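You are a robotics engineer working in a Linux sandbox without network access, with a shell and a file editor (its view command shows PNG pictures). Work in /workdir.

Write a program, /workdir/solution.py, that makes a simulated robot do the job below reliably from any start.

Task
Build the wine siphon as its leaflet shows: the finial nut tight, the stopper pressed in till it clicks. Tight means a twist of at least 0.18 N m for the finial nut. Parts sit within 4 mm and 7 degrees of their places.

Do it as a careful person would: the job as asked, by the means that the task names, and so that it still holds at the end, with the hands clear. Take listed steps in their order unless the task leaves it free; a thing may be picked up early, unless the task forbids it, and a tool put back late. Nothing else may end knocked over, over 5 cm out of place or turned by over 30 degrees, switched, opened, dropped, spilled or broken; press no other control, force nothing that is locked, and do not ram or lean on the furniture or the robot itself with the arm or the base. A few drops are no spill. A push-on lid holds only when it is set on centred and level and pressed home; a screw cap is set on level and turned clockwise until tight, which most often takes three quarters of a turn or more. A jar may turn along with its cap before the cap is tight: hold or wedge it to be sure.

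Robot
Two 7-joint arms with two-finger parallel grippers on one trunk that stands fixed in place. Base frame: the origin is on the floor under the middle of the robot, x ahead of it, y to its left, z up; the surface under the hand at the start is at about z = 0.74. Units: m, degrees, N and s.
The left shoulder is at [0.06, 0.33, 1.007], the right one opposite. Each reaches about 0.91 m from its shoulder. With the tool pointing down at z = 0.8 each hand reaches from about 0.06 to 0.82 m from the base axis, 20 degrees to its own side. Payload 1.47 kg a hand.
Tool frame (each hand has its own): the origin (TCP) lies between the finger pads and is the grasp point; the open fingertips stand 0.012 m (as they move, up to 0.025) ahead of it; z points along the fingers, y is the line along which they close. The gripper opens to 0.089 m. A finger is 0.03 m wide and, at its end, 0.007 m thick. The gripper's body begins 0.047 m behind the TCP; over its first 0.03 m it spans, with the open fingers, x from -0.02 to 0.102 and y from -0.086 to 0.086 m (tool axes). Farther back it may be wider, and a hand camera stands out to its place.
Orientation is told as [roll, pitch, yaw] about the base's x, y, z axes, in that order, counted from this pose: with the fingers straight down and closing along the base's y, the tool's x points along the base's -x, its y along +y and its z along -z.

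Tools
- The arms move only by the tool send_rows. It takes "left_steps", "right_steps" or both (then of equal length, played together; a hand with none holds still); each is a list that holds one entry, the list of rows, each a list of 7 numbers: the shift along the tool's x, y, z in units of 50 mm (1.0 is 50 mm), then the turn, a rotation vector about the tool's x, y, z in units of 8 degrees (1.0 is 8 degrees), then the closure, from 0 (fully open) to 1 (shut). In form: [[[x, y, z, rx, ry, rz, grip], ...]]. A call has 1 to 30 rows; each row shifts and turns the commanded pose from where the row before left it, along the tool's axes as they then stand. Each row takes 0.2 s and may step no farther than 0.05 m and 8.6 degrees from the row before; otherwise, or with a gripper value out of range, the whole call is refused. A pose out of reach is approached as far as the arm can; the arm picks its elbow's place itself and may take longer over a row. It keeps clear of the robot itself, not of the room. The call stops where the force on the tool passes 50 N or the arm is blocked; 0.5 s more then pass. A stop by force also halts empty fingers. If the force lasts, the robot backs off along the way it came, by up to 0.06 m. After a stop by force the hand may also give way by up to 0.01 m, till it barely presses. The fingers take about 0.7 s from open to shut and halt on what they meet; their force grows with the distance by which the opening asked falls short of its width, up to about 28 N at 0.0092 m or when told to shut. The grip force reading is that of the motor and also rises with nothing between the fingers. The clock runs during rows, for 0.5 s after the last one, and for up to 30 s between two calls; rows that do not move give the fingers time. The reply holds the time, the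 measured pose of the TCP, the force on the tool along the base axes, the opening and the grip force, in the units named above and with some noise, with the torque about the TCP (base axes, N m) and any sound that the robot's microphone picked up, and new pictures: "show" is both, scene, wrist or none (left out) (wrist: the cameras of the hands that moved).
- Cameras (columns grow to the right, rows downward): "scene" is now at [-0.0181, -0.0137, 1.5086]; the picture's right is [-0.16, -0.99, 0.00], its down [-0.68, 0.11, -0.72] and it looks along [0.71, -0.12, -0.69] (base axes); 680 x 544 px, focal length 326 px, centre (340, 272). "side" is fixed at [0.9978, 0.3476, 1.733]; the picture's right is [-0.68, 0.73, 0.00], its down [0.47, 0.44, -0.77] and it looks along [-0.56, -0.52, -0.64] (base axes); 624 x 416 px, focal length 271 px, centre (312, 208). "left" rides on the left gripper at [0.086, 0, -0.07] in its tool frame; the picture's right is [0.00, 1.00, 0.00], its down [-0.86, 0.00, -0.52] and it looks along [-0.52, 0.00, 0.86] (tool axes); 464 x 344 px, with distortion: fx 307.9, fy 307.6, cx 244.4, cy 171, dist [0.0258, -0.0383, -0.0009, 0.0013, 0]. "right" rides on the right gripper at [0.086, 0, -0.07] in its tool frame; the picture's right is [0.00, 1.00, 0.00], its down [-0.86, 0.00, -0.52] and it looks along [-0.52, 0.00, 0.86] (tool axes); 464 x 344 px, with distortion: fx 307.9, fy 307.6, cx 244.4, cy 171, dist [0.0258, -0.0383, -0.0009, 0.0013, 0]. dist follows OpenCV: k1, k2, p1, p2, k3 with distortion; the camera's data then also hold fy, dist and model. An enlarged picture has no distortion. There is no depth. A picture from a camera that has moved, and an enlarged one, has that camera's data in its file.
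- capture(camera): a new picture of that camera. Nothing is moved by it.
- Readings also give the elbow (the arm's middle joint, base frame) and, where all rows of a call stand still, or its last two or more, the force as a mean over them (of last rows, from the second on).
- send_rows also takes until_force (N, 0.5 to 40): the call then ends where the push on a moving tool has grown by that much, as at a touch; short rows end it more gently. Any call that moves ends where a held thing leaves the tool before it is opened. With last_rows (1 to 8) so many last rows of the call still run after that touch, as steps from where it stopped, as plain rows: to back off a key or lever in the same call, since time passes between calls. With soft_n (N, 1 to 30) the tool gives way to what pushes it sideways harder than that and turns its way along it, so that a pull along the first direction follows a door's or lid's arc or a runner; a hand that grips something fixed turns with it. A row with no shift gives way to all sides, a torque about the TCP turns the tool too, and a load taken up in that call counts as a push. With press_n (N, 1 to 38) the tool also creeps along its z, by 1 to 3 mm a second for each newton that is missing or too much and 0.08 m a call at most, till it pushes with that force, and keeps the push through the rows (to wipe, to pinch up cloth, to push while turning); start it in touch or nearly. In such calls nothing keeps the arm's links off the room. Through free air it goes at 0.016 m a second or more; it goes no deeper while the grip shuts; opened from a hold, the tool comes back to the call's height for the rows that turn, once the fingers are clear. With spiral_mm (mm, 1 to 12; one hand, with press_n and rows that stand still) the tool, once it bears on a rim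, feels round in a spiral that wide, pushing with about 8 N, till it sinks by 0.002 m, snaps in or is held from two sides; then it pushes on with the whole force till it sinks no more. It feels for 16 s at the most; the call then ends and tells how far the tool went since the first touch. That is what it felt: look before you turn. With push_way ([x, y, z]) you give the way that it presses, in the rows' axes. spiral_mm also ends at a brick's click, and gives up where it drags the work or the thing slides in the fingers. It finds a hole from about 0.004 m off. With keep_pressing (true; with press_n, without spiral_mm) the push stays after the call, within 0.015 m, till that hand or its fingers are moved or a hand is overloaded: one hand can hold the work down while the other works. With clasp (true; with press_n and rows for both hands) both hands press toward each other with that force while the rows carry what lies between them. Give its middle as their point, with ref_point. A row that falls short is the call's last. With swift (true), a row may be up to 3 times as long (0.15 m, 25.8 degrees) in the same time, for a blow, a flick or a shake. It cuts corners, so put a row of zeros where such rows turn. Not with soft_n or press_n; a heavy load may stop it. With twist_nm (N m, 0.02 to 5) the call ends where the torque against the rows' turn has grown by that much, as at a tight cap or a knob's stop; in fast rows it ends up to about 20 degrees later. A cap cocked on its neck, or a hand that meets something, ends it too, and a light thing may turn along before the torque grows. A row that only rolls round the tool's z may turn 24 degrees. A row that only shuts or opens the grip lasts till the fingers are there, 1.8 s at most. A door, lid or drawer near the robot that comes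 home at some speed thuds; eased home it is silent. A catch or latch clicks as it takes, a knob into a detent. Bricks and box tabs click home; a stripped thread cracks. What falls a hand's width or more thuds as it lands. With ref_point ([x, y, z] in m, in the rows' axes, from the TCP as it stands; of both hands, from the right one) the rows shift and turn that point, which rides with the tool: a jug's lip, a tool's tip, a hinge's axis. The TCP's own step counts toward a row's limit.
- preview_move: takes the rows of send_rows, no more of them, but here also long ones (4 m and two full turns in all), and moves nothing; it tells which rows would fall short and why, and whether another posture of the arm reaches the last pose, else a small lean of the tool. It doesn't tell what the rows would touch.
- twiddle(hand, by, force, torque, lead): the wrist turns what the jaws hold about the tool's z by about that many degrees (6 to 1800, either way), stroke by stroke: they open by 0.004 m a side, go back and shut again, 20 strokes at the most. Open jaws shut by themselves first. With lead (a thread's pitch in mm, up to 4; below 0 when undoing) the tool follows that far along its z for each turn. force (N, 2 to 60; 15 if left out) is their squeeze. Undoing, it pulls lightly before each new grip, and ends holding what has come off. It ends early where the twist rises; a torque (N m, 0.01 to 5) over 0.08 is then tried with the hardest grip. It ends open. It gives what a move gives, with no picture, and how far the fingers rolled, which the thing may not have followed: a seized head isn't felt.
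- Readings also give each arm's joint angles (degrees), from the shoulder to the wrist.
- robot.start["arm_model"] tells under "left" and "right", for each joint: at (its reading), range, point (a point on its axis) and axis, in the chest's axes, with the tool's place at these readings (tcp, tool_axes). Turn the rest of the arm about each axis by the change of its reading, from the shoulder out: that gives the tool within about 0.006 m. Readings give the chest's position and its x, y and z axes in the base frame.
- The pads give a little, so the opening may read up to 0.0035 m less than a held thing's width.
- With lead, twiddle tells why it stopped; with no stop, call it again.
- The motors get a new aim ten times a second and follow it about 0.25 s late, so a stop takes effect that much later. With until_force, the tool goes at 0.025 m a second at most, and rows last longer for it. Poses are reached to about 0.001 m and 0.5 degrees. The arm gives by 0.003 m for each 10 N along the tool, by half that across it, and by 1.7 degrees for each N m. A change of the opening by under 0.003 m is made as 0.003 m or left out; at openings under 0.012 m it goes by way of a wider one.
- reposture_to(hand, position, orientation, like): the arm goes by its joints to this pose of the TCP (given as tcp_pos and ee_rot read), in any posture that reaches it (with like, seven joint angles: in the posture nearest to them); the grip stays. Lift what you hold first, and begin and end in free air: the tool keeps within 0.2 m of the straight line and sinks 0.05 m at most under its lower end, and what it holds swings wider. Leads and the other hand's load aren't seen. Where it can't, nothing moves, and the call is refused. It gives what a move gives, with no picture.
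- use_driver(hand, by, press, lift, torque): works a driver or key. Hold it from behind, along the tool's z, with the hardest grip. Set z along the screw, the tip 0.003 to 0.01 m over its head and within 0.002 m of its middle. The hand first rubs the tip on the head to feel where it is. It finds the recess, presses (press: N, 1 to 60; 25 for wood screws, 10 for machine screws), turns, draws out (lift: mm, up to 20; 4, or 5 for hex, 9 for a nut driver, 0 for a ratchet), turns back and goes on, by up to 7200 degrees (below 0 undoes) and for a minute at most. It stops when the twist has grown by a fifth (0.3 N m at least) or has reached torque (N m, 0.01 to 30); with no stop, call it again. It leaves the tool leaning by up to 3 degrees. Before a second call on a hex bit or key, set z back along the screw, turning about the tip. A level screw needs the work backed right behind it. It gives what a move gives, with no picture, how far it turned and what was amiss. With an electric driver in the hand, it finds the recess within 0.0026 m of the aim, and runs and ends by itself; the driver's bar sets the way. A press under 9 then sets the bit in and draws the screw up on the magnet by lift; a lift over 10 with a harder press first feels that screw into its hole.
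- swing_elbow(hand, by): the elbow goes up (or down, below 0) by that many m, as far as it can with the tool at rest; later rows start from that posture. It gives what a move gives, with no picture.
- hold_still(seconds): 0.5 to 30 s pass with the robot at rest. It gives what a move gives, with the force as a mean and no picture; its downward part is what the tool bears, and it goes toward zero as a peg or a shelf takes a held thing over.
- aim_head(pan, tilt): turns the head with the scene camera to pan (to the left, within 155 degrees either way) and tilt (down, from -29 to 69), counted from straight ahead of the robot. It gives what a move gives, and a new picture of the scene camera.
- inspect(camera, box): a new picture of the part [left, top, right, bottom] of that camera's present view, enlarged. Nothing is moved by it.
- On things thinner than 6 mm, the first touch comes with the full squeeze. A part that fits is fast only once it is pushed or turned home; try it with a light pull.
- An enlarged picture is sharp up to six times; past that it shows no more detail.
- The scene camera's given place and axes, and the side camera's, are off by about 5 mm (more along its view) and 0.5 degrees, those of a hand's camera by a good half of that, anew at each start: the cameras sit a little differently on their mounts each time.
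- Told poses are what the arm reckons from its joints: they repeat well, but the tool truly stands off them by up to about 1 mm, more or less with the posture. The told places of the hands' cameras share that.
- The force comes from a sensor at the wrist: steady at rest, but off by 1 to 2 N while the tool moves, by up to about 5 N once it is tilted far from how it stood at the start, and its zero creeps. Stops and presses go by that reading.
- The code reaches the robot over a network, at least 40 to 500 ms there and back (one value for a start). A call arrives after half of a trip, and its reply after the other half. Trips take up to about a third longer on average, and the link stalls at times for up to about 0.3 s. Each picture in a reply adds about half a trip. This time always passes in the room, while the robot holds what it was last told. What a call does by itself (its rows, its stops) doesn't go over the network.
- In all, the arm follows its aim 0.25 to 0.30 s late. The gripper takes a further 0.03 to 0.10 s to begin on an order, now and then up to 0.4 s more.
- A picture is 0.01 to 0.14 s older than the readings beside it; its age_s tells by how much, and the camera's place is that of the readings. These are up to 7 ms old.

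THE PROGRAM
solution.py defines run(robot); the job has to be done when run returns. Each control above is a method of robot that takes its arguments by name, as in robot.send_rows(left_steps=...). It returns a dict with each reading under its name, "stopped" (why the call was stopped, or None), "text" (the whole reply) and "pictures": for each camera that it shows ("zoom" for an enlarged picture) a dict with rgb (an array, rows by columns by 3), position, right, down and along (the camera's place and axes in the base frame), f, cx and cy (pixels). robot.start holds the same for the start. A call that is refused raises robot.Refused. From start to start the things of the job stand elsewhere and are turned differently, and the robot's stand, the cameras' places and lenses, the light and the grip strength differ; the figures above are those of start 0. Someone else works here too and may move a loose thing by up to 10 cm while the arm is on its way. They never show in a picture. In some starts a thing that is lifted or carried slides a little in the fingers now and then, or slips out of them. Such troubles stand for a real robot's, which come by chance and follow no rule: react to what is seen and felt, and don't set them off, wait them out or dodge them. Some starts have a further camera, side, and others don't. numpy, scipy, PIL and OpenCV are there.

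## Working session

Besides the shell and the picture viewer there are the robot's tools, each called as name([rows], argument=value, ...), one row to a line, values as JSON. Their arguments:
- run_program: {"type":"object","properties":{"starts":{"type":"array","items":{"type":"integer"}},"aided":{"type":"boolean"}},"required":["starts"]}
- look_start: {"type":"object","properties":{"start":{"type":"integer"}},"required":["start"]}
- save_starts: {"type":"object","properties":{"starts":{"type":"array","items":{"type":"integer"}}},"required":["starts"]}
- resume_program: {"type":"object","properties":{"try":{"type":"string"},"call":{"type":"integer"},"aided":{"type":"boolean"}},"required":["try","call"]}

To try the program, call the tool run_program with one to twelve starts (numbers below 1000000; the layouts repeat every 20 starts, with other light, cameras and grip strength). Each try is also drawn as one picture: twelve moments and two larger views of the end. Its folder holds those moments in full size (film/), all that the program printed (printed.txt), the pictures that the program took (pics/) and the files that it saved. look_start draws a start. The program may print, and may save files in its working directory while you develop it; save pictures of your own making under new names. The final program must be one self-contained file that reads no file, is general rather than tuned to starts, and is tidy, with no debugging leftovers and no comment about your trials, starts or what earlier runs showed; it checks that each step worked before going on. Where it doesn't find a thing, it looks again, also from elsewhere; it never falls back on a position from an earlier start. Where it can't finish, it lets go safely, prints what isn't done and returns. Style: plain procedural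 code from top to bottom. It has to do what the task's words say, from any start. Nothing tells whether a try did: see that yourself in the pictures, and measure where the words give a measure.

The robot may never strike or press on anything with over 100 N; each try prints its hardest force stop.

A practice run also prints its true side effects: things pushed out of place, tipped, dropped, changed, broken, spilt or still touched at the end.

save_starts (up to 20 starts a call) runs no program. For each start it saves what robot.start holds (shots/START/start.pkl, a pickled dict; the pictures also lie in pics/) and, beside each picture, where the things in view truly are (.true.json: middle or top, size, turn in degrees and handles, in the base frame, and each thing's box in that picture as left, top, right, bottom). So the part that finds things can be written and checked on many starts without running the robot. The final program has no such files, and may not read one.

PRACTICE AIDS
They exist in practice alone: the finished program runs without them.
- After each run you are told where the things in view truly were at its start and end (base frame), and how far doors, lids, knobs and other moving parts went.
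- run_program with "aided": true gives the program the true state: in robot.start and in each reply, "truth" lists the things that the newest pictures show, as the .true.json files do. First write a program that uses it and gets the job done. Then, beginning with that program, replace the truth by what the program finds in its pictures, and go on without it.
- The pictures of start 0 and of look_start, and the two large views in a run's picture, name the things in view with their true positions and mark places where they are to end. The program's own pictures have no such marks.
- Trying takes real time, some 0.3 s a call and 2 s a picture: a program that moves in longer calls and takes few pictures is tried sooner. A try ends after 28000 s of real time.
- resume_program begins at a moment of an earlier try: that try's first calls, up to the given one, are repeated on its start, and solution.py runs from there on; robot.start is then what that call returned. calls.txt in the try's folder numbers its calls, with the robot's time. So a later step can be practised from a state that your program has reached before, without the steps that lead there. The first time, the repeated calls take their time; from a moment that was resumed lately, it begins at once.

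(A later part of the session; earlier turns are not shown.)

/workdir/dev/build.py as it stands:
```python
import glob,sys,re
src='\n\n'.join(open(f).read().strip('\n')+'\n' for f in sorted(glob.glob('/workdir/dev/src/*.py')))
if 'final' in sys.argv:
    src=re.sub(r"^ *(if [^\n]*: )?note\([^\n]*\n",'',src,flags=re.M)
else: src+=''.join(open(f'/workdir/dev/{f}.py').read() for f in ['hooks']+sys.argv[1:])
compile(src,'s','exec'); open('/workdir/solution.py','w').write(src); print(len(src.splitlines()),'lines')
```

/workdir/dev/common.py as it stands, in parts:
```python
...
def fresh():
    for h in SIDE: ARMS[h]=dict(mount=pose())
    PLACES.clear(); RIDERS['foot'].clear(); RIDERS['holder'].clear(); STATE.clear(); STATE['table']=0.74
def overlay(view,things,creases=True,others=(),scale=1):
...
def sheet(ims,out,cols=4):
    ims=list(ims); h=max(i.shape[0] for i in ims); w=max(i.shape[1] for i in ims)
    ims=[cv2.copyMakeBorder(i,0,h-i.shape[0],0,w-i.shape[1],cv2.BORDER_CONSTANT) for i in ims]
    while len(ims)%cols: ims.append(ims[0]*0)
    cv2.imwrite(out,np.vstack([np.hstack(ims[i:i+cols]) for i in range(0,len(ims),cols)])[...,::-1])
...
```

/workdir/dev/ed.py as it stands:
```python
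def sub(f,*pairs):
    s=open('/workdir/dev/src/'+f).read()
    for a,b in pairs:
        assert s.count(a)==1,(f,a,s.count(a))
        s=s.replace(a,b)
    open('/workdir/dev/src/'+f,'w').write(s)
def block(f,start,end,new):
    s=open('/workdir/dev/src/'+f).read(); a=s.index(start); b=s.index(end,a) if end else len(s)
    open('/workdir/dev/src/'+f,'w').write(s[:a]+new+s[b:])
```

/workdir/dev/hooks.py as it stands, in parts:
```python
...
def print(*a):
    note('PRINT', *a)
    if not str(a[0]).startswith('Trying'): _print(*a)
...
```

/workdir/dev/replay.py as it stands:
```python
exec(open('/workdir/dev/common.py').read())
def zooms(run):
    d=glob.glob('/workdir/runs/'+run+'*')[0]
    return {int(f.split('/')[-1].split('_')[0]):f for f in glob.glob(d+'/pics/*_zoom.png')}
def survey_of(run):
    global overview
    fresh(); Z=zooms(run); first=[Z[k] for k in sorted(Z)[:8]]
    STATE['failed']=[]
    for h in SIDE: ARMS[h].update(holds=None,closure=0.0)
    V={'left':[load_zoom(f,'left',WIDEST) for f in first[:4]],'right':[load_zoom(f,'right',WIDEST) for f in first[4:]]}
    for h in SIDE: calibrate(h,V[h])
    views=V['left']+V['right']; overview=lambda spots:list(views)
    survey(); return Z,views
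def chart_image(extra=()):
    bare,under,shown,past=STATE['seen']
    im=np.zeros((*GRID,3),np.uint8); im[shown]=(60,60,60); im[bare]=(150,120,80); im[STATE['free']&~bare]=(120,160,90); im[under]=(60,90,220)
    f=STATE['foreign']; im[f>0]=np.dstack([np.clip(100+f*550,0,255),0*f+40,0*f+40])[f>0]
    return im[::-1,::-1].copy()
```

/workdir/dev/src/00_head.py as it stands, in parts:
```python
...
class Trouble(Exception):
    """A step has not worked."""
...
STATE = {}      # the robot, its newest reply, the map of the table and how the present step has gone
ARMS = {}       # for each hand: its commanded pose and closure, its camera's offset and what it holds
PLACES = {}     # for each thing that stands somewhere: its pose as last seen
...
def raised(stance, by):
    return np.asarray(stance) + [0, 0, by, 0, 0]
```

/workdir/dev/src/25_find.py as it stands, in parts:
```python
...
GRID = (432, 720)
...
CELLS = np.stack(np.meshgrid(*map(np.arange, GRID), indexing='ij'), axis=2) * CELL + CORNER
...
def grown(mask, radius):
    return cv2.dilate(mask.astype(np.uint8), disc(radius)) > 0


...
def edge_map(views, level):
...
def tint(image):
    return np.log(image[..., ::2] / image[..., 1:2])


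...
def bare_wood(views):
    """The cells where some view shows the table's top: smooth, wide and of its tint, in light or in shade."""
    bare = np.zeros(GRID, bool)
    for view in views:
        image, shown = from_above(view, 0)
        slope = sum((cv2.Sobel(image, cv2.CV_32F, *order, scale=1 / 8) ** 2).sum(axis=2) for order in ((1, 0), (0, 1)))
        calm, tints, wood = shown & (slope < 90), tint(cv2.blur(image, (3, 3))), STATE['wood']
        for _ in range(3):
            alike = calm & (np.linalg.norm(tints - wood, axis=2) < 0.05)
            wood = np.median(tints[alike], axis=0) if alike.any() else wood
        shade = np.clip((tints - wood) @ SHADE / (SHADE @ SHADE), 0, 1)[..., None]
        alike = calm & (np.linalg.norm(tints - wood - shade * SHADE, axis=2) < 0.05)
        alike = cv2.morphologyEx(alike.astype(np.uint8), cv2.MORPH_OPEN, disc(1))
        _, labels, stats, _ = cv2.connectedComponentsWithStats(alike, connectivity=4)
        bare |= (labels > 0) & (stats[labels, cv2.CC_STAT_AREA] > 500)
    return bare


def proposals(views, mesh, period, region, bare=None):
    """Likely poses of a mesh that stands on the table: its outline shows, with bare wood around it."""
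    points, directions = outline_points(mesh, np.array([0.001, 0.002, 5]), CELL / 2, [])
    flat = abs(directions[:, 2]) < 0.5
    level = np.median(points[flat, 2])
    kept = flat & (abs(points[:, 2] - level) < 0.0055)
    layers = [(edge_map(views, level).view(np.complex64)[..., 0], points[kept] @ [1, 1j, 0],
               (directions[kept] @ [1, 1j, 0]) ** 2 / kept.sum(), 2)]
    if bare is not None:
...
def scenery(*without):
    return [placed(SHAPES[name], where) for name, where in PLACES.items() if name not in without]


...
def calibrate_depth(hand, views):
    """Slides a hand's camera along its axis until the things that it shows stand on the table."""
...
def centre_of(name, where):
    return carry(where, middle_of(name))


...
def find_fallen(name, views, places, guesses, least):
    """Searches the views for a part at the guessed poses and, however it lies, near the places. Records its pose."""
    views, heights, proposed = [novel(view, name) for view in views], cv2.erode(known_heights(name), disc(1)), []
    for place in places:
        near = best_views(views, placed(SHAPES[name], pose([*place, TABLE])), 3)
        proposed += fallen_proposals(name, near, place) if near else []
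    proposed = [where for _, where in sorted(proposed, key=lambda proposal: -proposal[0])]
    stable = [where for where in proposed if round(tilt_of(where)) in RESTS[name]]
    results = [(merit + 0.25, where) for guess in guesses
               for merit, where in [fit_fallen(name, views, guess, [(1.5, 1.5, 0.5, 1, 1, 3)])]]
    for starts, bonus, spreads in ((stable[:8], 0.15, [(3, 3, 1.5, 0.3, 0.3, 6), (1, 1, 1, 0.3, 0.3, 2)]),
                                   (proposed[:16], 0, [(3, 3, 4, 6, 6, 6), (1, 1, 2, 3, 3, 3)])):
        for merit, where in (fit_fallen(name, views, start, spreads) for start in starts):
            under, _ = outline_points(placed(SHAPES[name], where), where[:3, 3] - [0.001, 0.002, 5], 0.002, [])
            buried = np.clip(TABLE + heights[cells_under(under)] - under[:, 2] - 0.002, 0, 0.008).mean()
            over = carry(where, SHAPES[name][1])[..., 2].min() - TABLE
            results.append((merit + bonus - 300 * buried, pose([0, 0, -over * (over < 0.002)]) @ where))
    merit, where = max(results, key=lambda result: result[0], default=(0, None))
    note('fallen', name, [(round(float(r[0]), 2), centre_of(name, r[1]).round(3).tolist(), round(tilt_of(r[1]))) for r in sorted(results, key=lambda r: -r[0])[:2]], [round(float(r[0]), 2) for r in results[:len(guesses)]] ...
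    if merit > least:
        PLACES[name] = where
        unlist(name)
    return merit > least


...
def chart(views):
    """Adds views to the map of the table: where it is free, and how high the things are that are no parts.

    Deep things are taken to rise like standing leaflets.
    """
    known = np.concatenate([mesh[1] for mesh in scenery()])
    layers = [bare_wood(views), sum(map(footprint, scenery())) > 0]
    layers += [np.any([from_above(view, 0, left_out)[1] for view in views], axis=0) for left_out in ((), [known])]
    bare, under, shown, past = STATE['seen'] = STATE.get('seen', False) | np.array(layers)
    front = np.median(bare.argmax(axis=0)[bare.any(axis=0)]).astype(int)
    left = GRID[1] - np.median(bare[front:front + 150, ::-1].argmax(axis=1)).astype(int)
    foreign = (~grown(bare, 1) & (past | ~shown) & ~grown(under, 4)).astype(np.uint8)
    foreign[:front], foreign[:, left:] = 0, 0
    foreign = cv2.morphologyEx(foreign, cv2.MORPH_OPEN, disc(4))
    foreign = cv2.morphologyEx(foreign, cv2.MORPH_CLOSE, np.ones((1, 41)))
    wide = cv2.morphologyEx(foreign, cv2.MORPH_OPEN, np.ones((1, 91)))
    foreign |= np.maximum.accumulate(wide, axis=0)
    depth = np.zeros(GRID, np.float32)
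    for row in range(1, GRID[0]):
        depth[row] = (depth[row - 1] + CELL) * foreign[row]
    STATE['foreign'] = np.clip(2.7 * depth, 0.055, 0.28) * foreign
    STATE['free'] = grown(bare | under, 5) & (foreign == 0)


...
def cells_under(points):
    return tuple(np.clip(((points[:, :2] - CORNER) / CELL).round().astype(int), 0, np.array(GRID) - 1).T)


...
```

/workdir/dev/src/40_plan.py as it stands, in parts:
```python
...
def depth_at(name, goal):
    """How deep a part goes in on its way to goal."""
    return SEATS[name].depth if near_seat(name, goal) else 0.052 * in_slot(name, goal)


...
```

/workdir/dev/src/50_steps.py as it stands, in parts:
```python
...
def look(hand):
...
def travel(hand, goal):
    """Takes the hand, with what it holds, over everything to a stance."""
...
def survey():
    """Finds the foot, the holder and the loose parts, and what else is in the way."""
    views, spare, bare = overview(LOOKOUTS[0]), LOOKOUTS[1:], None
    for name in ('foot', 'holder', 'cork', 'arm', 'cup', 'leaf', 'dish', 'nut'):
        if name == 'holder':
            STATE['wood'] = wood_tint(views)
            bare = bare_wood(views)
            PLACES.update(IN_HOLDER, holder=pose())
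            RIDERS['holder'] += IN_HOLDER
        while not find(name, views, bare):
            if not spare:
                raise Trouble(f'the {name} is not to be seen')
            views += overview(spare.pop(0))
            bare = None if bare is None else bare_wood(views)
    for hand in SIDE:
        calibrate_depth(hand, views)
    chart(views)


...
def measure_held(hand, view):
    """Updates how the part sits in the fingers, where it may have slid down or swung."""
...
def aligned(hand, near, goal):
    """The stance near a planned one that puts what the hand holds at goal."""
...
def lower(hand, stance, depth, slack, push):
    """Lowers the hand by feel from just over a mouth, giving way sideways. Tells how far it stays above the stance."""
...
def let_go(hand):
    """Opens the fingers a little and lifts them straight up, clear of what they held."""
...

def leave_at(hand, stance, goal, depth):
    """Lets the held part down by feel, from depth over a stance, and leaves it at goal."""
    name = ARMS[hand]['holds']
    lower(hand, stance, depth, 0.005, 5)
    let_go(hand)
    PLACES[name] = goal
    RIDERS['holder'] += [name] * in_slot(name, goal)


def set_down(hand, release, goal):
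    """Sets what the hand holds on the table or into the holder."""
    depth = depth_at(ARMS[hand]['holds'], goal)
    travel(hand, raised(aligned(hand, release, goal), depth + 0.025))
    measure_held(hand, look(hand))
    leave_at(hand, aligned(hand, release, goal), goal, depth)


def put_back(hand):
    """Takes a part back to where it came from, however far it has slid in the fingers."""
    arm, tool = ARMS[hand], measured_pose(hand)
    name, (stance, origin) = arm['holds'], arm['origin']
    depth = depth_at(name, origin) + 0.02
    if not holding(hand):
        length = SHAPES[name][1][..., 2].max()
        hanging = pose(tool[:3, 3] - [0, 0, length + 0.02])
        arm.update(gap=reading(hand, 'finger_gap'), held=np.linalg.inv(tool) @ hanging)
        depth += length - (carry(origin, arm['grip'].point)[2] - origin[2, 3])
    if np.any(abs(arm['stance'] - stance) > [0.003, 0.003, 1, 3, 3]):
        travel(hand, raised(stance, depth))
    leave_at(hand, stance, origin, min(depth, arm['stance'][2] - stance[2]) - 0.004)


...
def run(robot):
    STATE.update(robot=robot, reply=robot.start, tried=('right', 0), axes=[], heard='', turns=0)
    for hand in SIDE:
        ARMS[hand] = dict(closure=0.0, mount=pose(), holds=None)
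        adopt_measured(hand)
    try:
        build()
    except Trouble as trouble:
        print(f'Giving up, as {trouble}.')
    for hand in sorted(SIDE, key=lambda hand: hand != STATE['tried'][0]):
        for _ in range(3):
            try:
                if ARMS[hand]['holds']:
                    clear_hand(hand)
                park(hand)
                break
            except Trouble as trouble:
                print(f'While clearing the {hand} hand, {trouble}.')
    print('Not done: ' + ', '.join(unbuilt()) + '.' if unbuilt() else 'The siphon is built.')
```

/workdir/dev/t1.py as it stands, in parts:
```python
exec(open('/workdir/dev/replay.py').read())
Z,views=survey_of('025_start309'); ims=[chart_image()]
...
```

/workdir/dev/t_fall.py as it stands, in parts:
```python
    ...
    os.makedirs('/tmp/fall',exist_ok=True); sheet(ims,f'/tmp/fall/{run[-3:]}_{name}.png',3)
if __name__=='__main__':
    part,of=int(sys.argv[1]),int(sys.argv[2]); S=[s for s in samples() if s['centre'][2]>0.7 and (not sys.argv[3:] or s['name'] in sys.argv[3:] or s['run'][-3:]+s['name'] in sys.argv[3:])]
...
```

View /tmp/a.png

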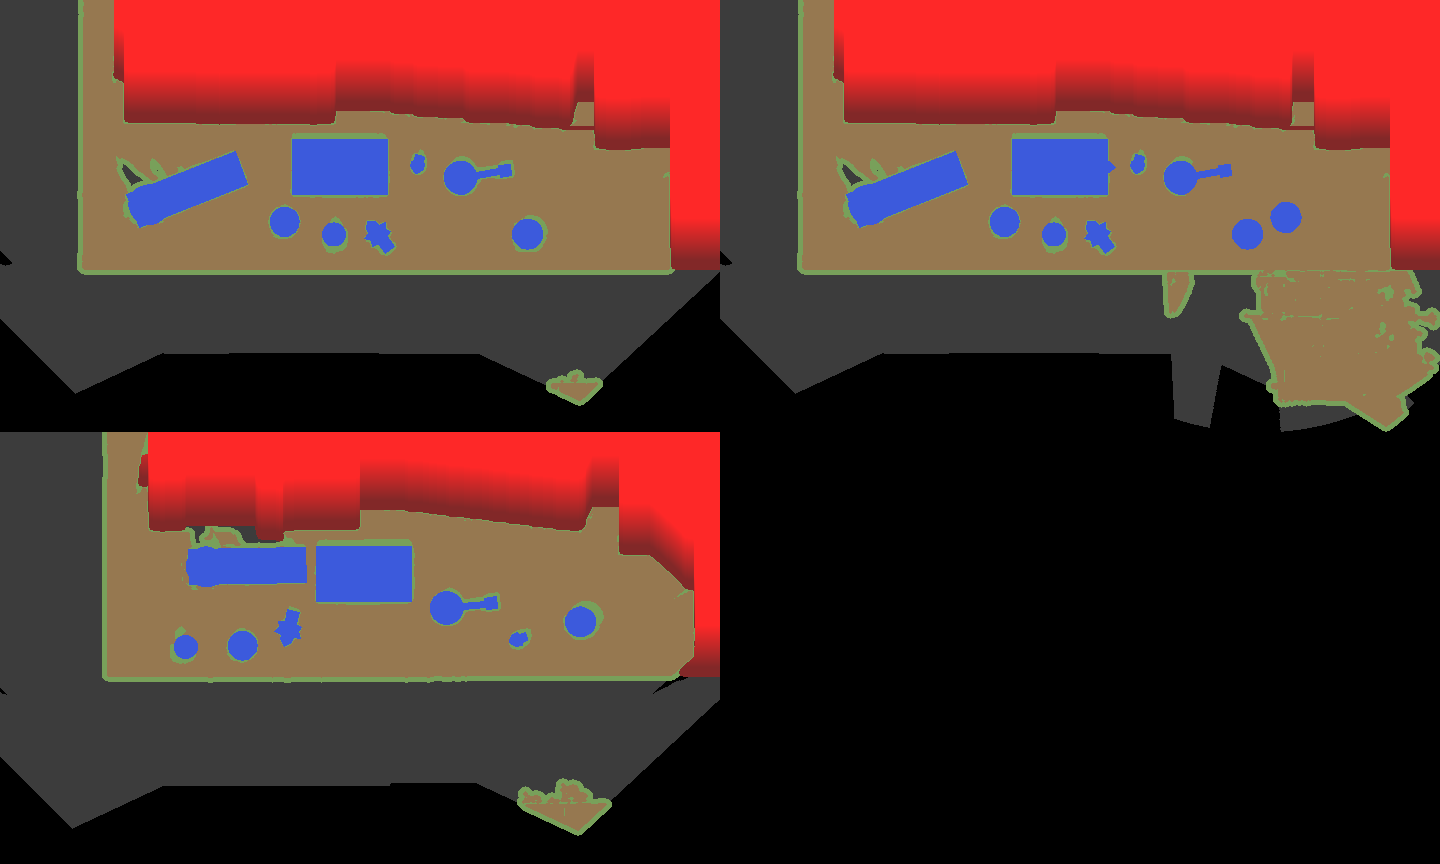

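```bash
cd /workdir/dev; python3 - <<'E'
from ed import *
sub('25_find.py',("""        calm, tints, wood = shown & (slope < 90), tint(cv2.blur(image, (3, 3))), STATE['wood']
""","""        calm, tints, wood = shown & (slope < 90) & STATE['top'], tint(cv2.blur(image, (3, 3))), STATE['wood']
"""),
("""def proposals(views""",'''def table_top(views):
    """The cells of the table's top: from the things on it as far to the front and the left as bare wood goes on."""
    things = sum(map(footprint, scenery())) > 0
    rows, columns = np.nonzero(things)
    bare, across = bare_wood(views) | grown(things, 6), slice(columns.min(), columns.max())
    straight = edge_map(views, 0)[:, across, 0].mean(axis=1) < -0.4
    front = np.flatnonzero(np.r_[True, (straight | (bare[:, across].mean(axis=1) < 0.6))[1:rows.min() - 3]])[-1]
    left = columns.max() + np.argmax(np.r_[bare[front:rows.max(), columns.max():].mean(axis=0) < 0.4, True])
    top = np.zeros(GRID, bool)
    top[front:, :left] = True
    return top


def proposals(views'''),
("""    front = np.median(bare.argmax(axis=0)[bare.any(axis=0)]).astype(int)
    left = GRID[1] - np.median(bare[front:front + 150, ::-1].argmax(axis=1)).astype(int)
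    foreign = (~grown(bare, 1) & (past | ~shown) & ~grown(under, 4)).astype(np.uint8)
    foreign[:front], foreign[:, left:] = 0, 0
""","""    foreign = (~grown(bare, 1) & (past | ~shown) & ~grown(under, 4) & STATE['top']).astype(np.uint8)
"""),
("STATE['free'] = grown(bare | under, 5) & (foreign == 0)","STATE['free'] = grown(bare | under, 5) & (foreign == 0) & STATE['top']"),
("""    proposed = [where for _, where in sorted(proposed, key=lambda proposal: -proposal[0])]
""","""    proposed = [where for _, where in sorted(proposed, key=lambda proposal: -proposal[0])
                if STATE['top'][cells_under(centre_of(name, where)[None])]]
"""))
sub('50_steps.py',("""        calibrate_depth(hand, views)
    chart(views)""","""        calibrate_depth(hand, views)
    STATE['top'] = table_top(views)
    chart(views)"""),("STATE.update(robot=robot, reply=robot.start, tried=('right', 0), axes=[], heard='', turns=0)","STATE.update(robot=robot, reply=robot.start, top=True, tried=('right', 0), axes=[], heard='', turns=0)"))
E
sed -i "s/STATE\['table'\]=0.74/STATE['top']=True/" common.py
cat > t2.py <<'E'
exec(open('/workdir/dev/replay.py').read())
from multiprocessing import Pool
def note(*a): pass
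def job(run):
    try: Z,views=survey_of(run)
    except Exception as e: return run,repr(e),None
    top=STATE['top']; f=top.any(axis=1).argmax(); l=top.any(axis=0).sum()
    things = sum(map(footprint, scenery())) > 0; rows, columns = np.nonzero(things); across=slice(columns.min(), columns.max())
    e=edge_map(views,0)[:,across,0].mean(axis=1); STATE['top']=True; b=(bare_wood(views)|grown(things,6)); bs=b[:,across].mean(axis=1)
    return run,f"front-foot {CELLS[f,0,0]-PLACES['foot'][0,3]:.3f} left-foot {CELLS[0,l-1,1]-PLACES['foot'][1,3]:.3f} edge {e[f-2:f+3].min():.2f} inside {e[f+4:rows.min()].min(initial=0):.2f} bare floor {bs[f-30:f-4].max():.2f} inside {bs[f+2:rows.min()].min(initial=1):.2f} left {b[f:rows.max(),columns.max():l-2].mean(axis=0).min(initial=1):.2f}",cv2.resize(chart_image(),None,fx=0.5,fy=0.5,interpolation=cv2.INTER_AREA)
if __name__=='__main__':
    runs=[os.path.basename(d) for p in sys.argv[1:] for d in sorted(glob.glob('/workdir/runs/'+p+'*'))]
    with Pool(2) as P: R=P.map(job,runs,1)
    for r in R: print(*r[:2])
    sheet([r[2] for r in R if r[2] is not None],'/tmp/a.png',4)
E
time OMP_NUM_THREADS=1 python3 t2.py 025 024 022
```

```text
025_start300 front-foot -0.206 left-foot 0.515 edge -0.57 inside -0.09 bare floor 0.00 inside 0.99 left 0.99
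025_start301 front-foot -0.207 left-foot 0.515 edge -0.50 inside -0.06 bare floor 0.00 inside 1.00 left 0.82
025_start302 front-foot -0.213 left-foot 0.513 edge -0.51 inside 0.00 bare floor 0.00 inside 0.06 left 0.90
025_start303 front-foot -0.207 left-foot 0.514 edge -0.50 inside -0.06 bare floor 0.00 inside 1.00 left 0.95
025_start304 front-foot -0.207 left-foot 0.514 edge -0.53 inside -0.06 bare floor 0.00 inside 1.00 left 0.85
025_start305 front-foot -0.207 left-foot 0.513 edge -0.56 inside -0.08 bare floor 0.00 inside 1.00 left 0.98
025_start306 front-foot -0.207 left-foot 0.515 edge -0.51 inside -0.09 bare floor 0.00 inside 0.99 left 0.86
025_start307 front-foot -0.206 left-foot 0.515 edge -0.38 inside -0.11 bare floor 0.00 inside 1.00 left 0.75
025_start308 front-foot -0.209 left-foot 0.515 edge -0.53 inside -0.07 bare floor 0.00 inside 1.00 left 0.99
025_start309 front-foot -0.207 left-foot 0.513 edge -0.56 inside -0.10 bare floor 0.00 inside 1.00 left 0.78
025_start310 front-foot -0.207 left-foot 0.516 edge -0.45 inside -0.10 bare floor 0.00 inside 1.00 left 0.92
025_start311 front-foot -0.208 left-foot 0.516 edge -0.53 inside -0.05 bare floor 0.00 inside 1.00 left 0.98
024_start200 front-foot -0.207 left-foot 0.515 edge -0.54 inside -0.10 bare floor 0.00 inside 1.00 left 0.99
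024_start201 front-foot -0.208 left-foot 0.513 edge -0.52 inside -0.06 bare floor 0.00 inside 1.00 left 0.81
024_start204 front-foot -0.206 left-foot 0.514 edge -0.53 inside -0.06 bare floor 0.00 inside 1.00 left 0.85
024_start206 front-foot -0.207 left-foot 0.514 edge -0.51 inside -0.09 bare floor 0.00 inside 1.00 left 0.89
024_start207 front-foot -0.207 left-foot 0.514 edge -0.43 inside -0.10 bare floor 0.00 inside 1.00 left 0.70
024_start216 front-foot -0.206 left-foot 0.515 edge -0.51 inside -0.10 bare floor 0.00 inside 1.00 left 0.94
024_start218 front-foot -0.210 left-foot 0.514 edge -0.58 inside 0.00 bare floor 0.00 inside 0.11 left 0.60
024_start220 front-foot -0.207 left-foot 0.514 edge -0.53 inside -0.11 bare floor 0.00 inside 1.00 left 0.99
024_start221 front-foot -0.206 left-foot 0.515 edge -0.53 inside -0.07 bare floor 0.00 inside 1.00 left 0.83
024_start222 front-foot -0.214 left-foot 0.514 edge -0.52 inside 0.00 bare floor 0.00 inside 0.05 left 0.90
024_start223 front-foot -0.208 left-foot 0.515 edge -0.48 inside -0.09 bare floor 0.00 inside 1.00 left 0.98
024_start224 front-foot -0.207 left-foot 0.515 edge -0.53 inside -0.07 bare floor 0.00 inside 1.00 left 0.84
022_start200 front-foot -0.207 left-foot 0.515 edge -0.53 inside -0.09 bare floor 0.00 inside 1.00 left 0.99
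022_start201 front-foot -0.207 left-foot 0.514 edge -0.52 inside -0.06 bare floor 0.00 inside 1.00 left 0.81
022_start202 front-foot -0.214 left-foot 0.514 edge -0.52 inside 0.00 bare floor 0.00 inside 0.06 left 0.90
022_start203 front-foot -0.207 left-foot 0.513 edge -0.51 inside -0.07 bare floor 0.00 inside 1.00 left 0.94
022_start204 front-foot -0.206 left-foot 0.514 edge -0.53 inside -0.06 bare floor 0.00 inside 1.00 left 0.85
022_start205 front-foot -0.207 left-foot 0.514 edge -0.60 inside -0.09 bare floor 0.00 inside 1.00 left 0.98
022_start206 front-foot -0.207 left-foot 0.514 edge -0.49 inside -0.09 bare floor 0.00 inside 1.00 left 0.96
022_start207 front-foot -0.207 left-foot 0.514 edge -0.47 inside -0.10 bare floor 0.00 inside 1.00 left 0.74
022_start208 front-foot -0.207 left-foot 0.514 edge -0.49 inside -0.07 bare floor 0.00 inside 1.00 left 0.99
022_start209 front-foot -0.207 left-foot 0.514 edge -0.59 inside -0.09 bare floor 0.00 inside 1.00 left 0.80
022_start210 front-foot -0.207 left-foot 0.513 edge -0.47 inside -0.10 bare floor 0.00 inside 1.00 left 0.93
022_start211 front-foot -0.209 left-foot 0.514 edge -0.51 inside -0.06 bare floor 0.00 inside 1.00 left 0.98
real	6m51.956s
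user	13m21.923s
sys	0m4.017s
```

View /tmp/a.png

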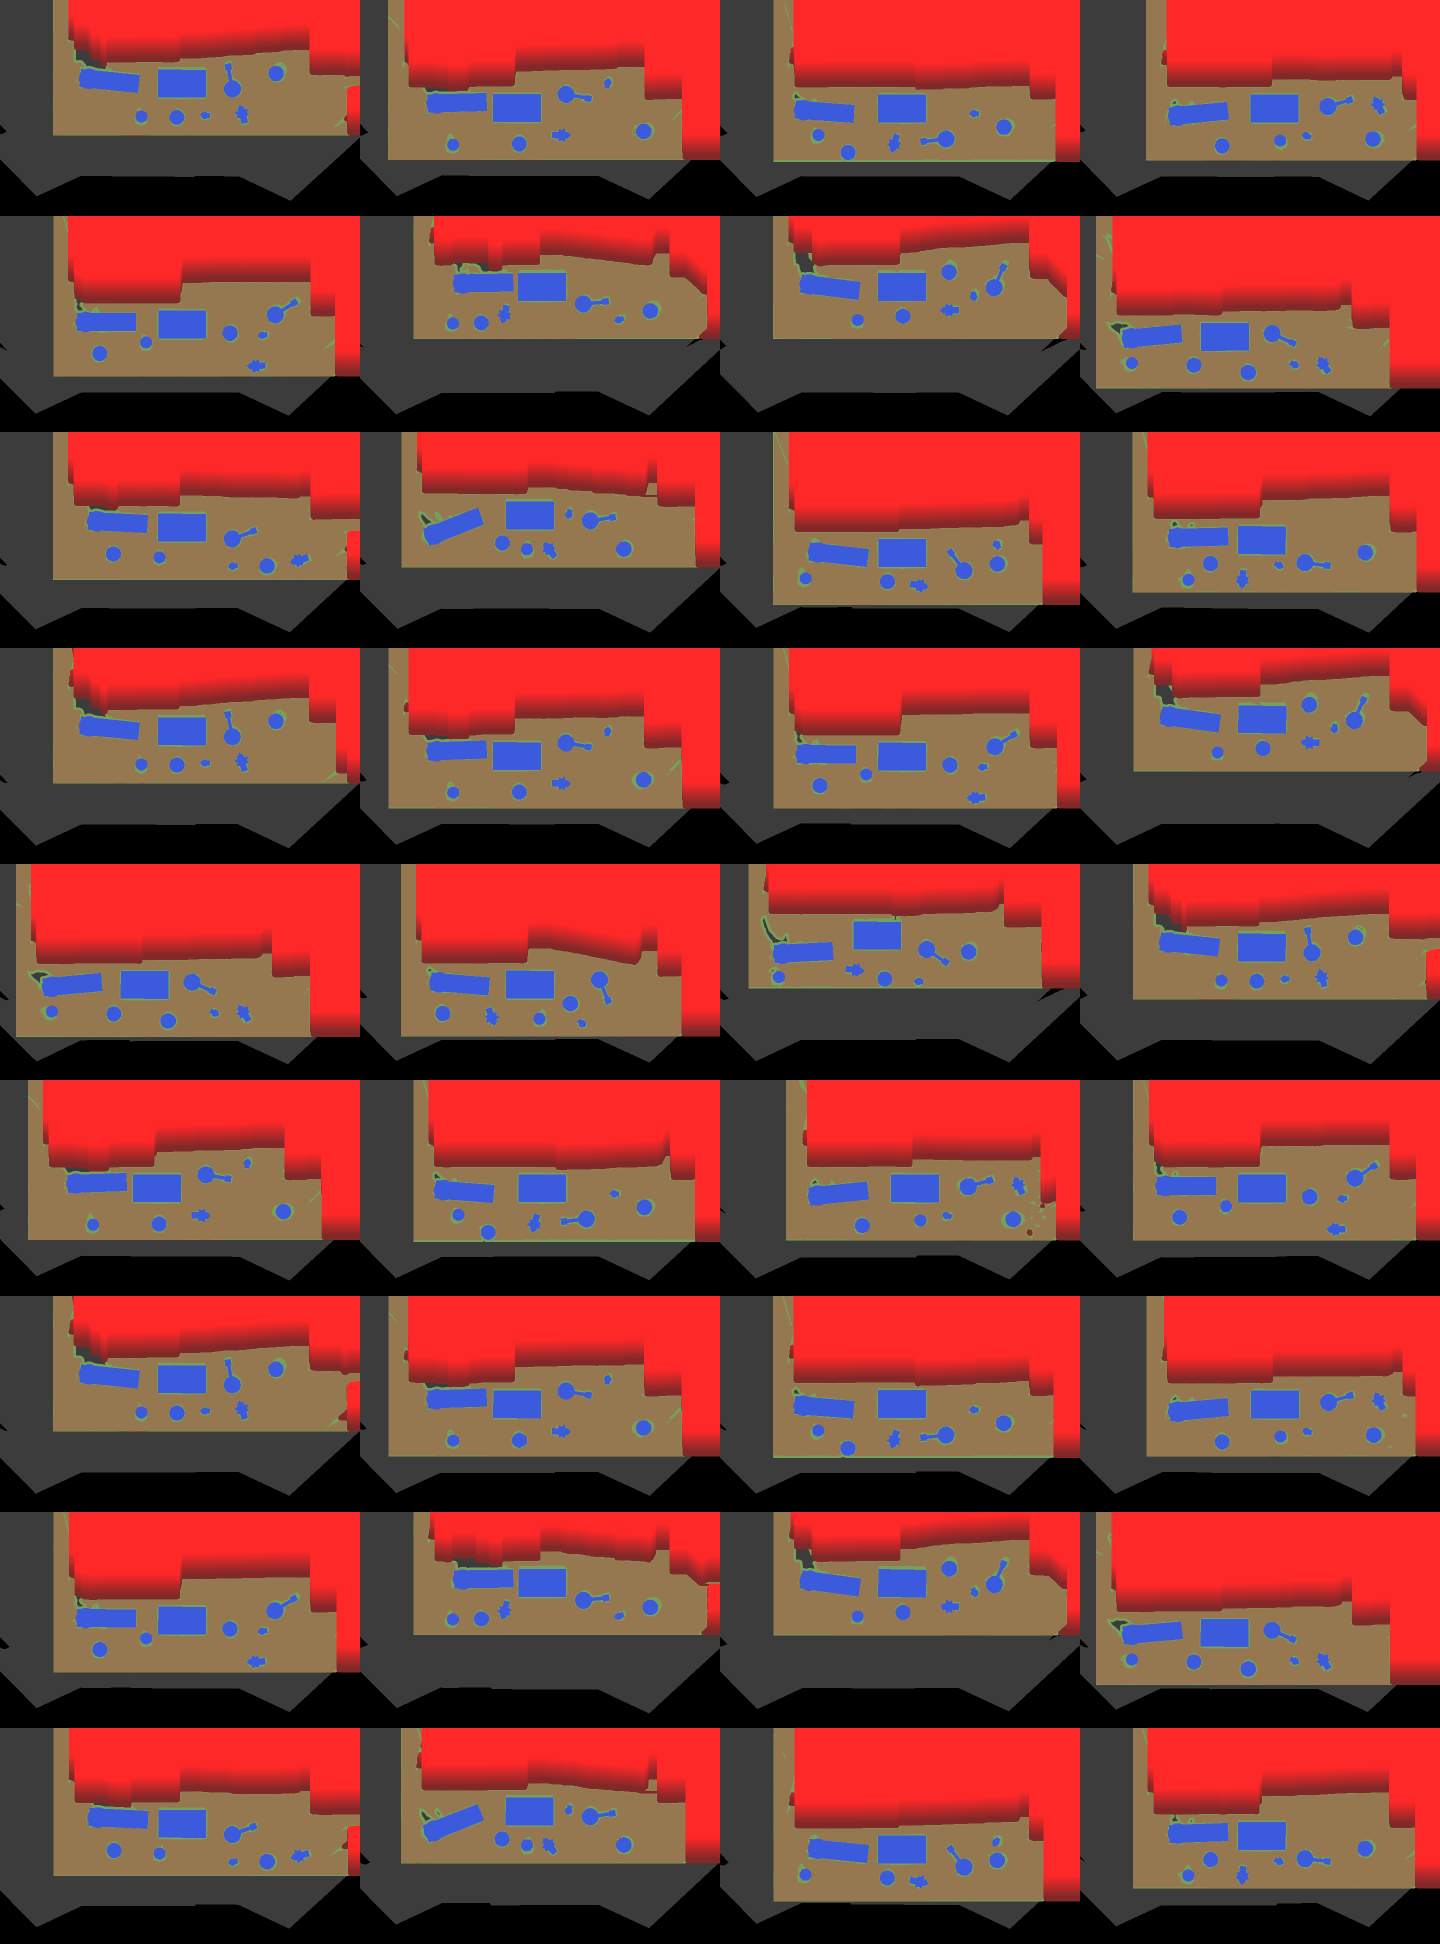

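```bash
cd /workdir/dev; python3 - <<'E'
from ed import *
sub('25_find.py',(".mean(axis=1) < -0.4",".mean(axis=1) < -0.3"),("[1:rows.min() - 3]","[1:rows.min() + 2]"))
sub('50_steps.py',('''def leave_at(hand, stance, goal, depth):
    """Lets the held part down by feel, from depth over a stance, and leaves it at goal."""
    name = ARMS[hand]['holds']
    lower(hand, stance, depth, 0.005, 5)
    let_go(hand)
''','''def leave_at(hand, goal):
    """Lets go of a part that rests at goal."""
    name = ARMS[hand]['holds']
    let_go(hand)
'''),
('''    depth = depth_at(ARMS[hand]['holds'], goal)
    travel(hand, raised(aligned(hand, release, goal), depth + 0.025))
    measure_held(hand, look(hand))
    leave_at(hand, aligned(hand, release, goal), goal, depth)
''','''    name = ARMS[hand]['holds']
    travel(hand, raised(aligned(hand, release, goal), depth_at(name, goal) + 0.025))
    measure_held(hand, look(hand))
    if lower(hand, aligned(hand, release, goal), depth_at(name, goal), 0.005, 5) < -0.005:
        raise Trouble(f'nothing bears the {name}')
    leave_at(hand, goal)
'''),
('''    leave_at(hand, stance, origin, min(depth, arm['stance'][2] - stance[2]) - 0.004)
''','''    lower(hand, stance, min(depth, arm['stance'][2] - stance[2]) - 0.004, 0.005, 5)
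    leave_at(hand, origin)
'''))
E
grep -n "def table_top" -A13 src/25_find.py; python3 build.py; sed -i 's/> 2800/> 1500/' hooks.py; python3 build.py
```

```text
85:def table_top(views):
86-    """The cells of the table's top: from the things on it as far to the front and the left as bare wood goes on."""
87-    things = sum(map(footprint, scenery())) > 0
88-    rows, columns = np.nonzero(things)
89-    bare, across = bare_wood(views) | grown(things, 6), slice(columns.min(), columns.max())
90-    straight = edge_map(views, 0)[:, across, 0].mean(axis=1) < -0.3
91-    front = np.flatnonzero(np.r_[True, (straight | (bare[:, across].mean(axis=1) < 0.6))[1:rows.min() + 2]])[-1]
92-    left = columns.max() + np.argmax(np.r_[bare[front:rows.max(), columns.max():].mean(axis=0) < 0.4, True])
93-    top = np.zeros(GRID, bool)
94-    top[front:, :left] = True
95-    return top
96-
97-
98-def proposals(views, mesh, period, region, bare=None):
1879 lines
1879 lines
```

run_program(starts=[300,305,309,306], aided=true)

```text
start 300: the program ran to its end; ended at 1031 s after 342 calls; force stops 0; side effects: none; picture: runs/026_start300/film.png
truly, at the start (base frame, m): copper drip dish middle [0.495, -0.07, 0.747], turned -24.0 degrees; stoneware tasting cup middle [0.498, 0.073, 0.764], turned 38.0 degrees; square iron post middle [0.633, 0.108, 0.813], turned -96.0 degrees; ring arm middle [0.644, -0.285, 0.746], turned 11.0 degrees; iron vine leaf middle [0.508, -0.331, 0.746], turned 18.0 degrees; cork ring middle [0.671, -0.467, 0.749], turned -94.0 degrees; siphon flask middle [0.65, 0.282, 0.823], turned 84.0 degrees; ice tube middle [0.642, 0.202, 0.786], turned 84.0 degrees; finial nut middle [0.503, -0.183, 0.753], turned -90.0 degrees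; tube stopper middle [0.637, 0.156, 0.757], turned 84.0 degrees; siphon foot middle [0.63, -0.09, 0.768], turned -90.0 degrees; siphon leaflet middle [0.844, -0.341, 0.873], turned -86.0 degrees; parts holder middle [0.642, 0.2, 0.768], turned -96.0 degrees
truly, at the end (base frame, m): copper drip dish middle [0.63, -0.05, 0.763], turned -24.0 degrees; stoneware tasting cup middle [0.63, -0.049, 0.784], turned 43.0 degrees; square iron post middle [0.63, -0.139, 0.824], turned -90.0 degrees; ring arm middle [0.631, -0.083, 0.863], turned -90.0 degrees; iron vine leaf middle [0.629, -0.164, 0.876], turned -91.0 degrees; cork ring middle [0.63, -0.05, 0.87], turned -85.0 degrees; siphon flask middle [0.63, -0.05, 0.906], turned 31.0 degrees; ice tube middle [0.629, -0.05, 0.954], turned 45.0 degrees; finial nut middle [0.63, -0.138, 0.899], turned -107.0 degrees; tube stopper middle [0.629, -0.05, 0.998], turned -1.0 degrees
The siphon is built.

start 305: the program ran to its end; ended at 812 s after 293 calls; force stops 0; side effects: none; picture: runs/026_start305/film.png
truly, at the start (base frame, m): copper drip dish middle [0.537, 0.154, 0.747], turned -25.0 degrees; stoneware tasting cup middle [0.534, 0.268, 0.764], turned 179.0 degrees; square iron post middle [0.698, 0.052, 0.813], turned -89.0 degrees; ring arm middle [0.615, -0.289, 0.746], turned -84.0 degrees; iron vine leaf middle [0.571, 0.061, 0.746], turned 166.0 degrees; cork ring middle [0.582, -0.523, 0.749], turned 50.0 degrees; siphon flask middle [0.695, 0.227, 0.823], turned 91.0 degrees; ice tube middle [0.696, 0.147, 0.786], turned 91.0 degrees; finial nut middle [0.548, -0.398, 0.753], turned -71.0 degrees; tube stopper middle [0.697, 0.1, 0.757], turned 91.0 degrees; siphon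 foot middle [0.68, -0.09, 0.768], turned -90.0 degrees; parts holder middle [0.696, 0.144, 0.768], turned -89.0 degrees
truly, at the end (base frame, m): copper drip dish middle [0.68, -0.05, 0.763], turned -40.0 degrees; stoneware tasting cup middle [0.679, -0.05, 0.784], turned 149.0 degrees; square iron post middle [0.68, -0.139, 0.824], turned -90.0 degrees; ring arm middle [0.681, -0.083, 0.863], turned -91.0 degrees; iron vine leaf middle [0.68, -0.164, 0.876], turned -91.0 degrees; cork ring middle [0.681, -0.05, 0.87], turned 4.0 degrees; siphon flask middle [0.681, -0.05, 0.906], turned 45.0 degrees; ice tube middle [0.682, -0.051, 0.954], turned 120.0 degrees; finial nut middle [0.681, -0.138, 0.899], turned -89.0 degrees; tube stopper middle [0.682, -0.051, 0.998], turned 120.0 degrees
The siphon is built.

start 309: the program ran to its end; ended at 1001 s after 369 calls; force stops 0; side effects: none; picture: runs/026_start309/film.png
truly, at the start (base frame, m): copper drip dish middle [0.521, 0.071, 0.747], turned 114.0 degrees; stoneware tasting cup middle [0.495, -0.028, 0.764], turned -160.0 degrees; square iron post middle [0.618, 0.18, 0.813], turned -68.0 degrees; ring arm middle [0.614, -0.316, 0.746], turned -82.0 degrees; iron vine leaf middle [0.493, -0.118, 0.746], turned 39.0 degrees; cork ring middle [0.496, -0.416, 0.749], turned -141.0 degrees; siphon flask middle [0.554, 0.343, 0.823], turned 112.0 degrees; ice tube middle [0.583, 0.269, 0.786], turned 112.0 degrees; finial nut middle [0.636, -0.196, 0.753], turned -15.0 degrees; tube stopper middle [0.6, 0.225, 0.757], turned 112.0 degrees; parts holder middle [0.584, 0.266, 0.768], turned -68.0 degrees; siphon foot middle [0.63, -0.04, 0.768], turned -90.0 degrees; tap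 leaflet middle [0.811, 0.18, 0.873], turned 90.0 degrees
truly, at the end (base frame, m): copper drip dish middle [0.63, 0.0, 0.763], turned 113.0 degrees; stoneware tasting cup middle [0.629, 0.002, 0.784], turned -161.0 degrees; square iron post middle [0.63, -0.089, 0.824], turned -90.0 degrees; ring arm middle [0.63, -0.033, 0.863], turned -91.0 degrees; iron vine leaf middle [0.629, -0.114, 0.876], turned -91.0 degrees; cork ring middle [0.63, 0.0, 0.87], turned -106.0 degrees; siphon flask middle [0.63, 0.0, 0.906], turned 75.0 degrees; ice tube middle [0.63, 0.0, 0.954], turned 61.0 degrees; finial nut middle [0.63, -0.088, 0.899], turned -24.0 degrees; tube stopper middle [0.63, 0.001, 0.998], turned 135.0 degrees; parts holder middle [0.584, 0.266, 0.768], turned -68.0 degrees
The siphon is built.

start 306: the program ran to its end; ended at 1105 s after 419 calls; force stops 0; side effects: none; picture: runs/026_start306/film.png
truly, at the start (base frame, m): copper drip dish middle [0.564, -0.093, 0.747], turned 139.0 degrees; stoneware tasting cup middle [0.546, 0.088, 0.764], turned -152.0 degrees; square iron post middle [0.665, 0.106, 0.813], turned -98.0 degrees; ring arm middle [0.71, -0.474, 0.746], turned -24.0 degrees; iron vine leaf middle [0.587, -0.281, 0.746], turned 91.0 degrees; cork ring middle [0.741, -0.278, 0.749], turned -59.0 degrees; siphon flask middle [0.688, 0.279, 0.823], turned 82.0 degrees; ice tube middle [0.678, 0.2, 0.786], turned 82.0 degrees; finial nut middle [0.645, -0.379, 0.753], turned 23.0 degrees; tube stopper middle [0.672, 0.154, 0.757], turned 82.0 degrees; parts holder middle [0.678, 0.198, 0.768], turned -98.0 degrees; siphon foot middle [0.68, -0.09, 0.768], turned -90.0 degrees
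truly, at the end (base frame, m): copper drip dish middle [0.68, -0.05, 0.763], turned 139.0 degrees; stoneware tasting cup middle [0.678, -0.05, 0.784], turned -151.0 degrees; square iron post middle [0.68, -0.139, 0.824], turned -90.0 degrees; ring arm middle [0.68, -0.083, 0.863], turned -90.0 degrees; iron vine leaf middle [0.68, -0.164, 0.876], turned -91.0 degrees; cork ring middle [0.681, -0.05, 0.87], turned -63.0 degrees; siphon flask middle [0.681, -0.051, 0.906], turned 29.0 degrees; ice tube middle [0.683, -0.05, 0.954], turned 92.0 degrees; finial nut middle [0.681, -0.138, 0.899], turned 17.0 degrees; tube stopper middle [0.683, -0.049, 0.998], turned 127.0 degrees
The siphon is built.
```

```bash
cd /workdir; grep -E "TROUBLE|SLID|STOP|fallen" runs/026*/log.txt | cut -c1-220; echo; grep -E "insert arm" -B14 -A8 runs/026_start300/log.txt | cut -c1-150 | head -90; for s in 305 306 309; do echo $s; grep -E "insert|lower" runs/026_start$s/log.txt | awk '/insert/{printf "\n%s %s:",$1,$4} /lower/{printf " %s/%s",$4,$6}'; echo; done
```

```text
runs/026_start300/log.txt: 578.9 L41 STOP twiddle the twist at the wrist rose to the torque asked for
runs/026_start300/log.txt: 623.6 L44 STOP send_rows stopped in row 17 (right hand): the held thing left the tool; the commanded pose is now the measured one
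runs/026_start300/log.txt: 628.1 L44 TROUBLE cork the right hand was stopped: stopped in row 17 (right hand): the held thing left the tool; the commanded pose is now the measured one
runs/026_start300/log.txt: 632.4 L44 TROUBLE cork the cork has slipped
runs/026_start300/log.txt: 649.4 L47 fallen cork [(0.58, [0.78, -0.443, 0.761], 33), (0.57, [0.794, -0.441, 0.757], 14)] [0.25]
runs/026_start300/log.txt: 700.1 L55 fallen cork [(1.41, [0.652, -0.267, 0.749], 0), (1.27, [0.652, -0.267, 0.749], 0)] [0.29]
runs/026_start300/log.txt: 733.4 L58 fallen cork [(1.72, [0.65, -0.266, 0.749], 0), (1.58, [0.65, -0.267, 0.749], 1)] [0.25]
runs/026_start305/log.txt:  96.2 L11 SLID nut
runs/026_start305/log.txt: 538.5 L41 STOP twiddle the twist at the wrist rose to the torque asked for
runs/026_start306/log.txt: 546.9 L41 STOP twiddle the twist at the wrist rose to the torque asked for
runs/026_start306/log.txt: 691.4 L54 STOP send_rows stopped in row 6 (left hand): the held thing left the tool; the commanded pose is now the measured one
runs/026_start306/log.txt: 693.6 L54 TROUBLE tube the left hand was stopped: stopped in row 6 (left hand): the held thing left the tool; the commanded pose is now the measured one
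runs/026_start306/log.txt: 709.3 L57 fallen tube [(1.17, [0.679, 0.2, 0.787], 0), (0.77, [0.684, 0.217, 0.793], 27)] [1.17, 0.25]
runs/026_start306/log.txt: 803.7 L66 SLID stopper
runs/026_start306/log.txt: 822.4 L67 SLID stopper
runs/026_start306/log.txt: 916.2 L71 SLID stopper
runs/026_start309/log.txt: 317.1 L34 STOP send_rows stopped in row 7 (right hand): the held thing left the tool; the commanded pose is now the measured one
runs/026_start309/log.txt: 319.3 L34 TROUBLE leaf the right hand was stopped: stopped in row 7 (right hand): the held thing left the tool; the commanded pose is now the measured one
runs/026_start309/log.txt: 333.7 L37 fallen leaf [(1.5, [0.517, -0.122, 0.746], 0), (1.5, [0.517, -0.122, 0.746], 0)] [0.32]
runs/026_start309/log.txt: 420.2 L44 STOP send_rows stopped in row 8 (right hand): the held thing left the tool; the commanded pose is now the measured one
runs/026_start309/log.txt: 422.2 L44 TROUBLE nut the right hand was stopped: stopped in row 8 (right hand): the held thing left the tool; the commanded pose is now the measured one
runs/026_start309/log.txt: 435.4 L47 fallen nut [(1.44, [0.48, -0.23, 0.754], 70), (1.44, [0.48, -0.23, 0.754], 70)] [0.41]
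runs/026_start309/log.txt: 466.6 L50 fallen nut [(1.5, [0.48, -0.23, 0.754], 70), (1.49, [0.48, -0.23, 0.754], 70)] [0.25]
runs/026_start309/log.txt: 693.8 L58 STOP twiddle the twist at the wrist rose to the torque asked for
runs/026_start309/log.txt: 735.0 L61 STOP send_rows stopped in row 12 (right hand): the held thing left the tool; the commanded pose is now the measured one
runs/026_start309/log.txt: 738.2 L61 TROUBLE cork the right hand was stopped: stopped in row 12 (right hand): the held thing left the tool; the commanded pose is now the measured one
runs/026_start309/log.txt: 751.1 L64 fallen cork [(1.75, [0.544, -0.262, 0.749], 0), (1.6, [0.544, -0.262, 0.749], 0)] [0.25]

 317.3 L30 refit foot 0.78 [0.3 1.5 0. ] [ 0.   0.  -0.1]
 317.3 L30       true err foot [-1.   1.6  0. ] tilt 0.0 0
 321.3 L31 refit arm 0.57 [ 0.1  0.1 -0. ] [0.9 0.1 0.1]
 321.3 L31       true err arm [0.3 0.2 0.7] tilt 1.0 1
 321.3 L31 refit arm 0.63 [-0.2  0.5 -1.2] [ 2.4  0.1 -0.1]
 321.3 L31       true err arm [0.1 0.6 0.1] tilt 0.5 1
 321.3 L31 refit arm 0.62 [-0.2  0.6 -1.3] [ 3.3  0.2 -0. ]
 321.3 L31       true err arm [0.1 0.7 0.3] tilt 1.4 1
 321.3 L31 refit arm 0.61 [-0.2  0.8 -2. ] [ 3.4  0.4 -0. ]
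 321.3 L31       true err arm [ 0.1  1.  -0.4] tilt 1.6 1
 321.3 L31 refit foot 0.78 [0.1 0.1 0. ] [ 0.   0.  -0.1]
 321.3 L31       true err foot [-0.8  1.7  0. ] tilt 0.0 0
 321.3 L31 refit foot 0.7 [0.1 0.1 0. ] [ 0.  0. -0.]
 321.3 L31       true err foot [-0.9  1.6  0. ] tilt 0.0 0
 321.3 L31 insert arm
 335.3 L31 lower 3 True 1.1 [-0.2  0.2  0.4]
 339.9 L32 refit arm 0.73 [ 1.   0.1 -0.1] [ 0.6 -0.3  0.3]
 339.9 L32       true err arm [-0.2  0.9  0.4] tilt 3.6 4
 339.9 L32 refit arm 0.73 [ 0.9  0.3 -1.4] [ 0.8 -0.3  0.3]
 339.9 L32       true err arm [-0.2  1.  -0.6] tilt 3.4 4
 339.9 L32 sits arm 0.73 [ 1.   0.1 -0.1] 3.6 True
 339.9 L32 plan leaf right [  0.483  -0.335   0.77  -72.521   0.   ] [   0.633   -0.137    0.899 -180.001    0.   ] [-4.   0.  21.5] [0.     0.     0.
 351.3 L33 refit leaf 0.77 [-1.1  0.2  0. ] [0.  0.  0.6]
305
 3/-2.2
143.3 dish: 3/-0.0
187.3 cup: 3/0.5
242.9 post: 3/-0.3
288.9 arm: 3/0.7
338.8 leaf: 3/2.0
379.4 nut: 3/0.1
585.8 cork: 3/0.3
638.0 flask: 3/-0.0
700.0 tube: 3/-0.0
755.6 stopper: 3/-0.7
306
 3/0.3
145.3 dish: 3/0.7
182.9 cup: 3/0.7
234.1 post: 3/21.2 3.5/0.2
283.4 arm: 3/1.3
330.4 leaf: 3/2.5
388.3 nut: 3/0.8
592.1 cork: 3/-0.2
641.4 flask: 3/-0.2
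745.4 tube: 3/0.5
803.7 stopper: 3/-6.0
826.0 stopper: 3/-5.9
847.2 stopper: 3/-6.0
865.7 stopper: 3/-5.0
877.6 stopper: 3/-5.3
891.6 stopper: 3/-4.9
899.6 stopper: 3/-5.0
919.5 stopper: 3/-5.2
930.4 stopper: 3/-5.2
940.4 stopper: 3/-5.0 3/7.2 3.5/6.8
309
 3/-0.7
143.6 dish: 3/0.2
185.0 cup: 3/0.2
243.4 post: 3/0.3
285.9 arm: 3/0.9
384.5 leaf: 3/2.1 3/0.9
539.1 nut: 3/0.2
783.0 cork: 3/0.3
834.4 flask: 3/-0.3
889.0 tube: 3/-0.1
948.1 stopper: 3/-0.6
```

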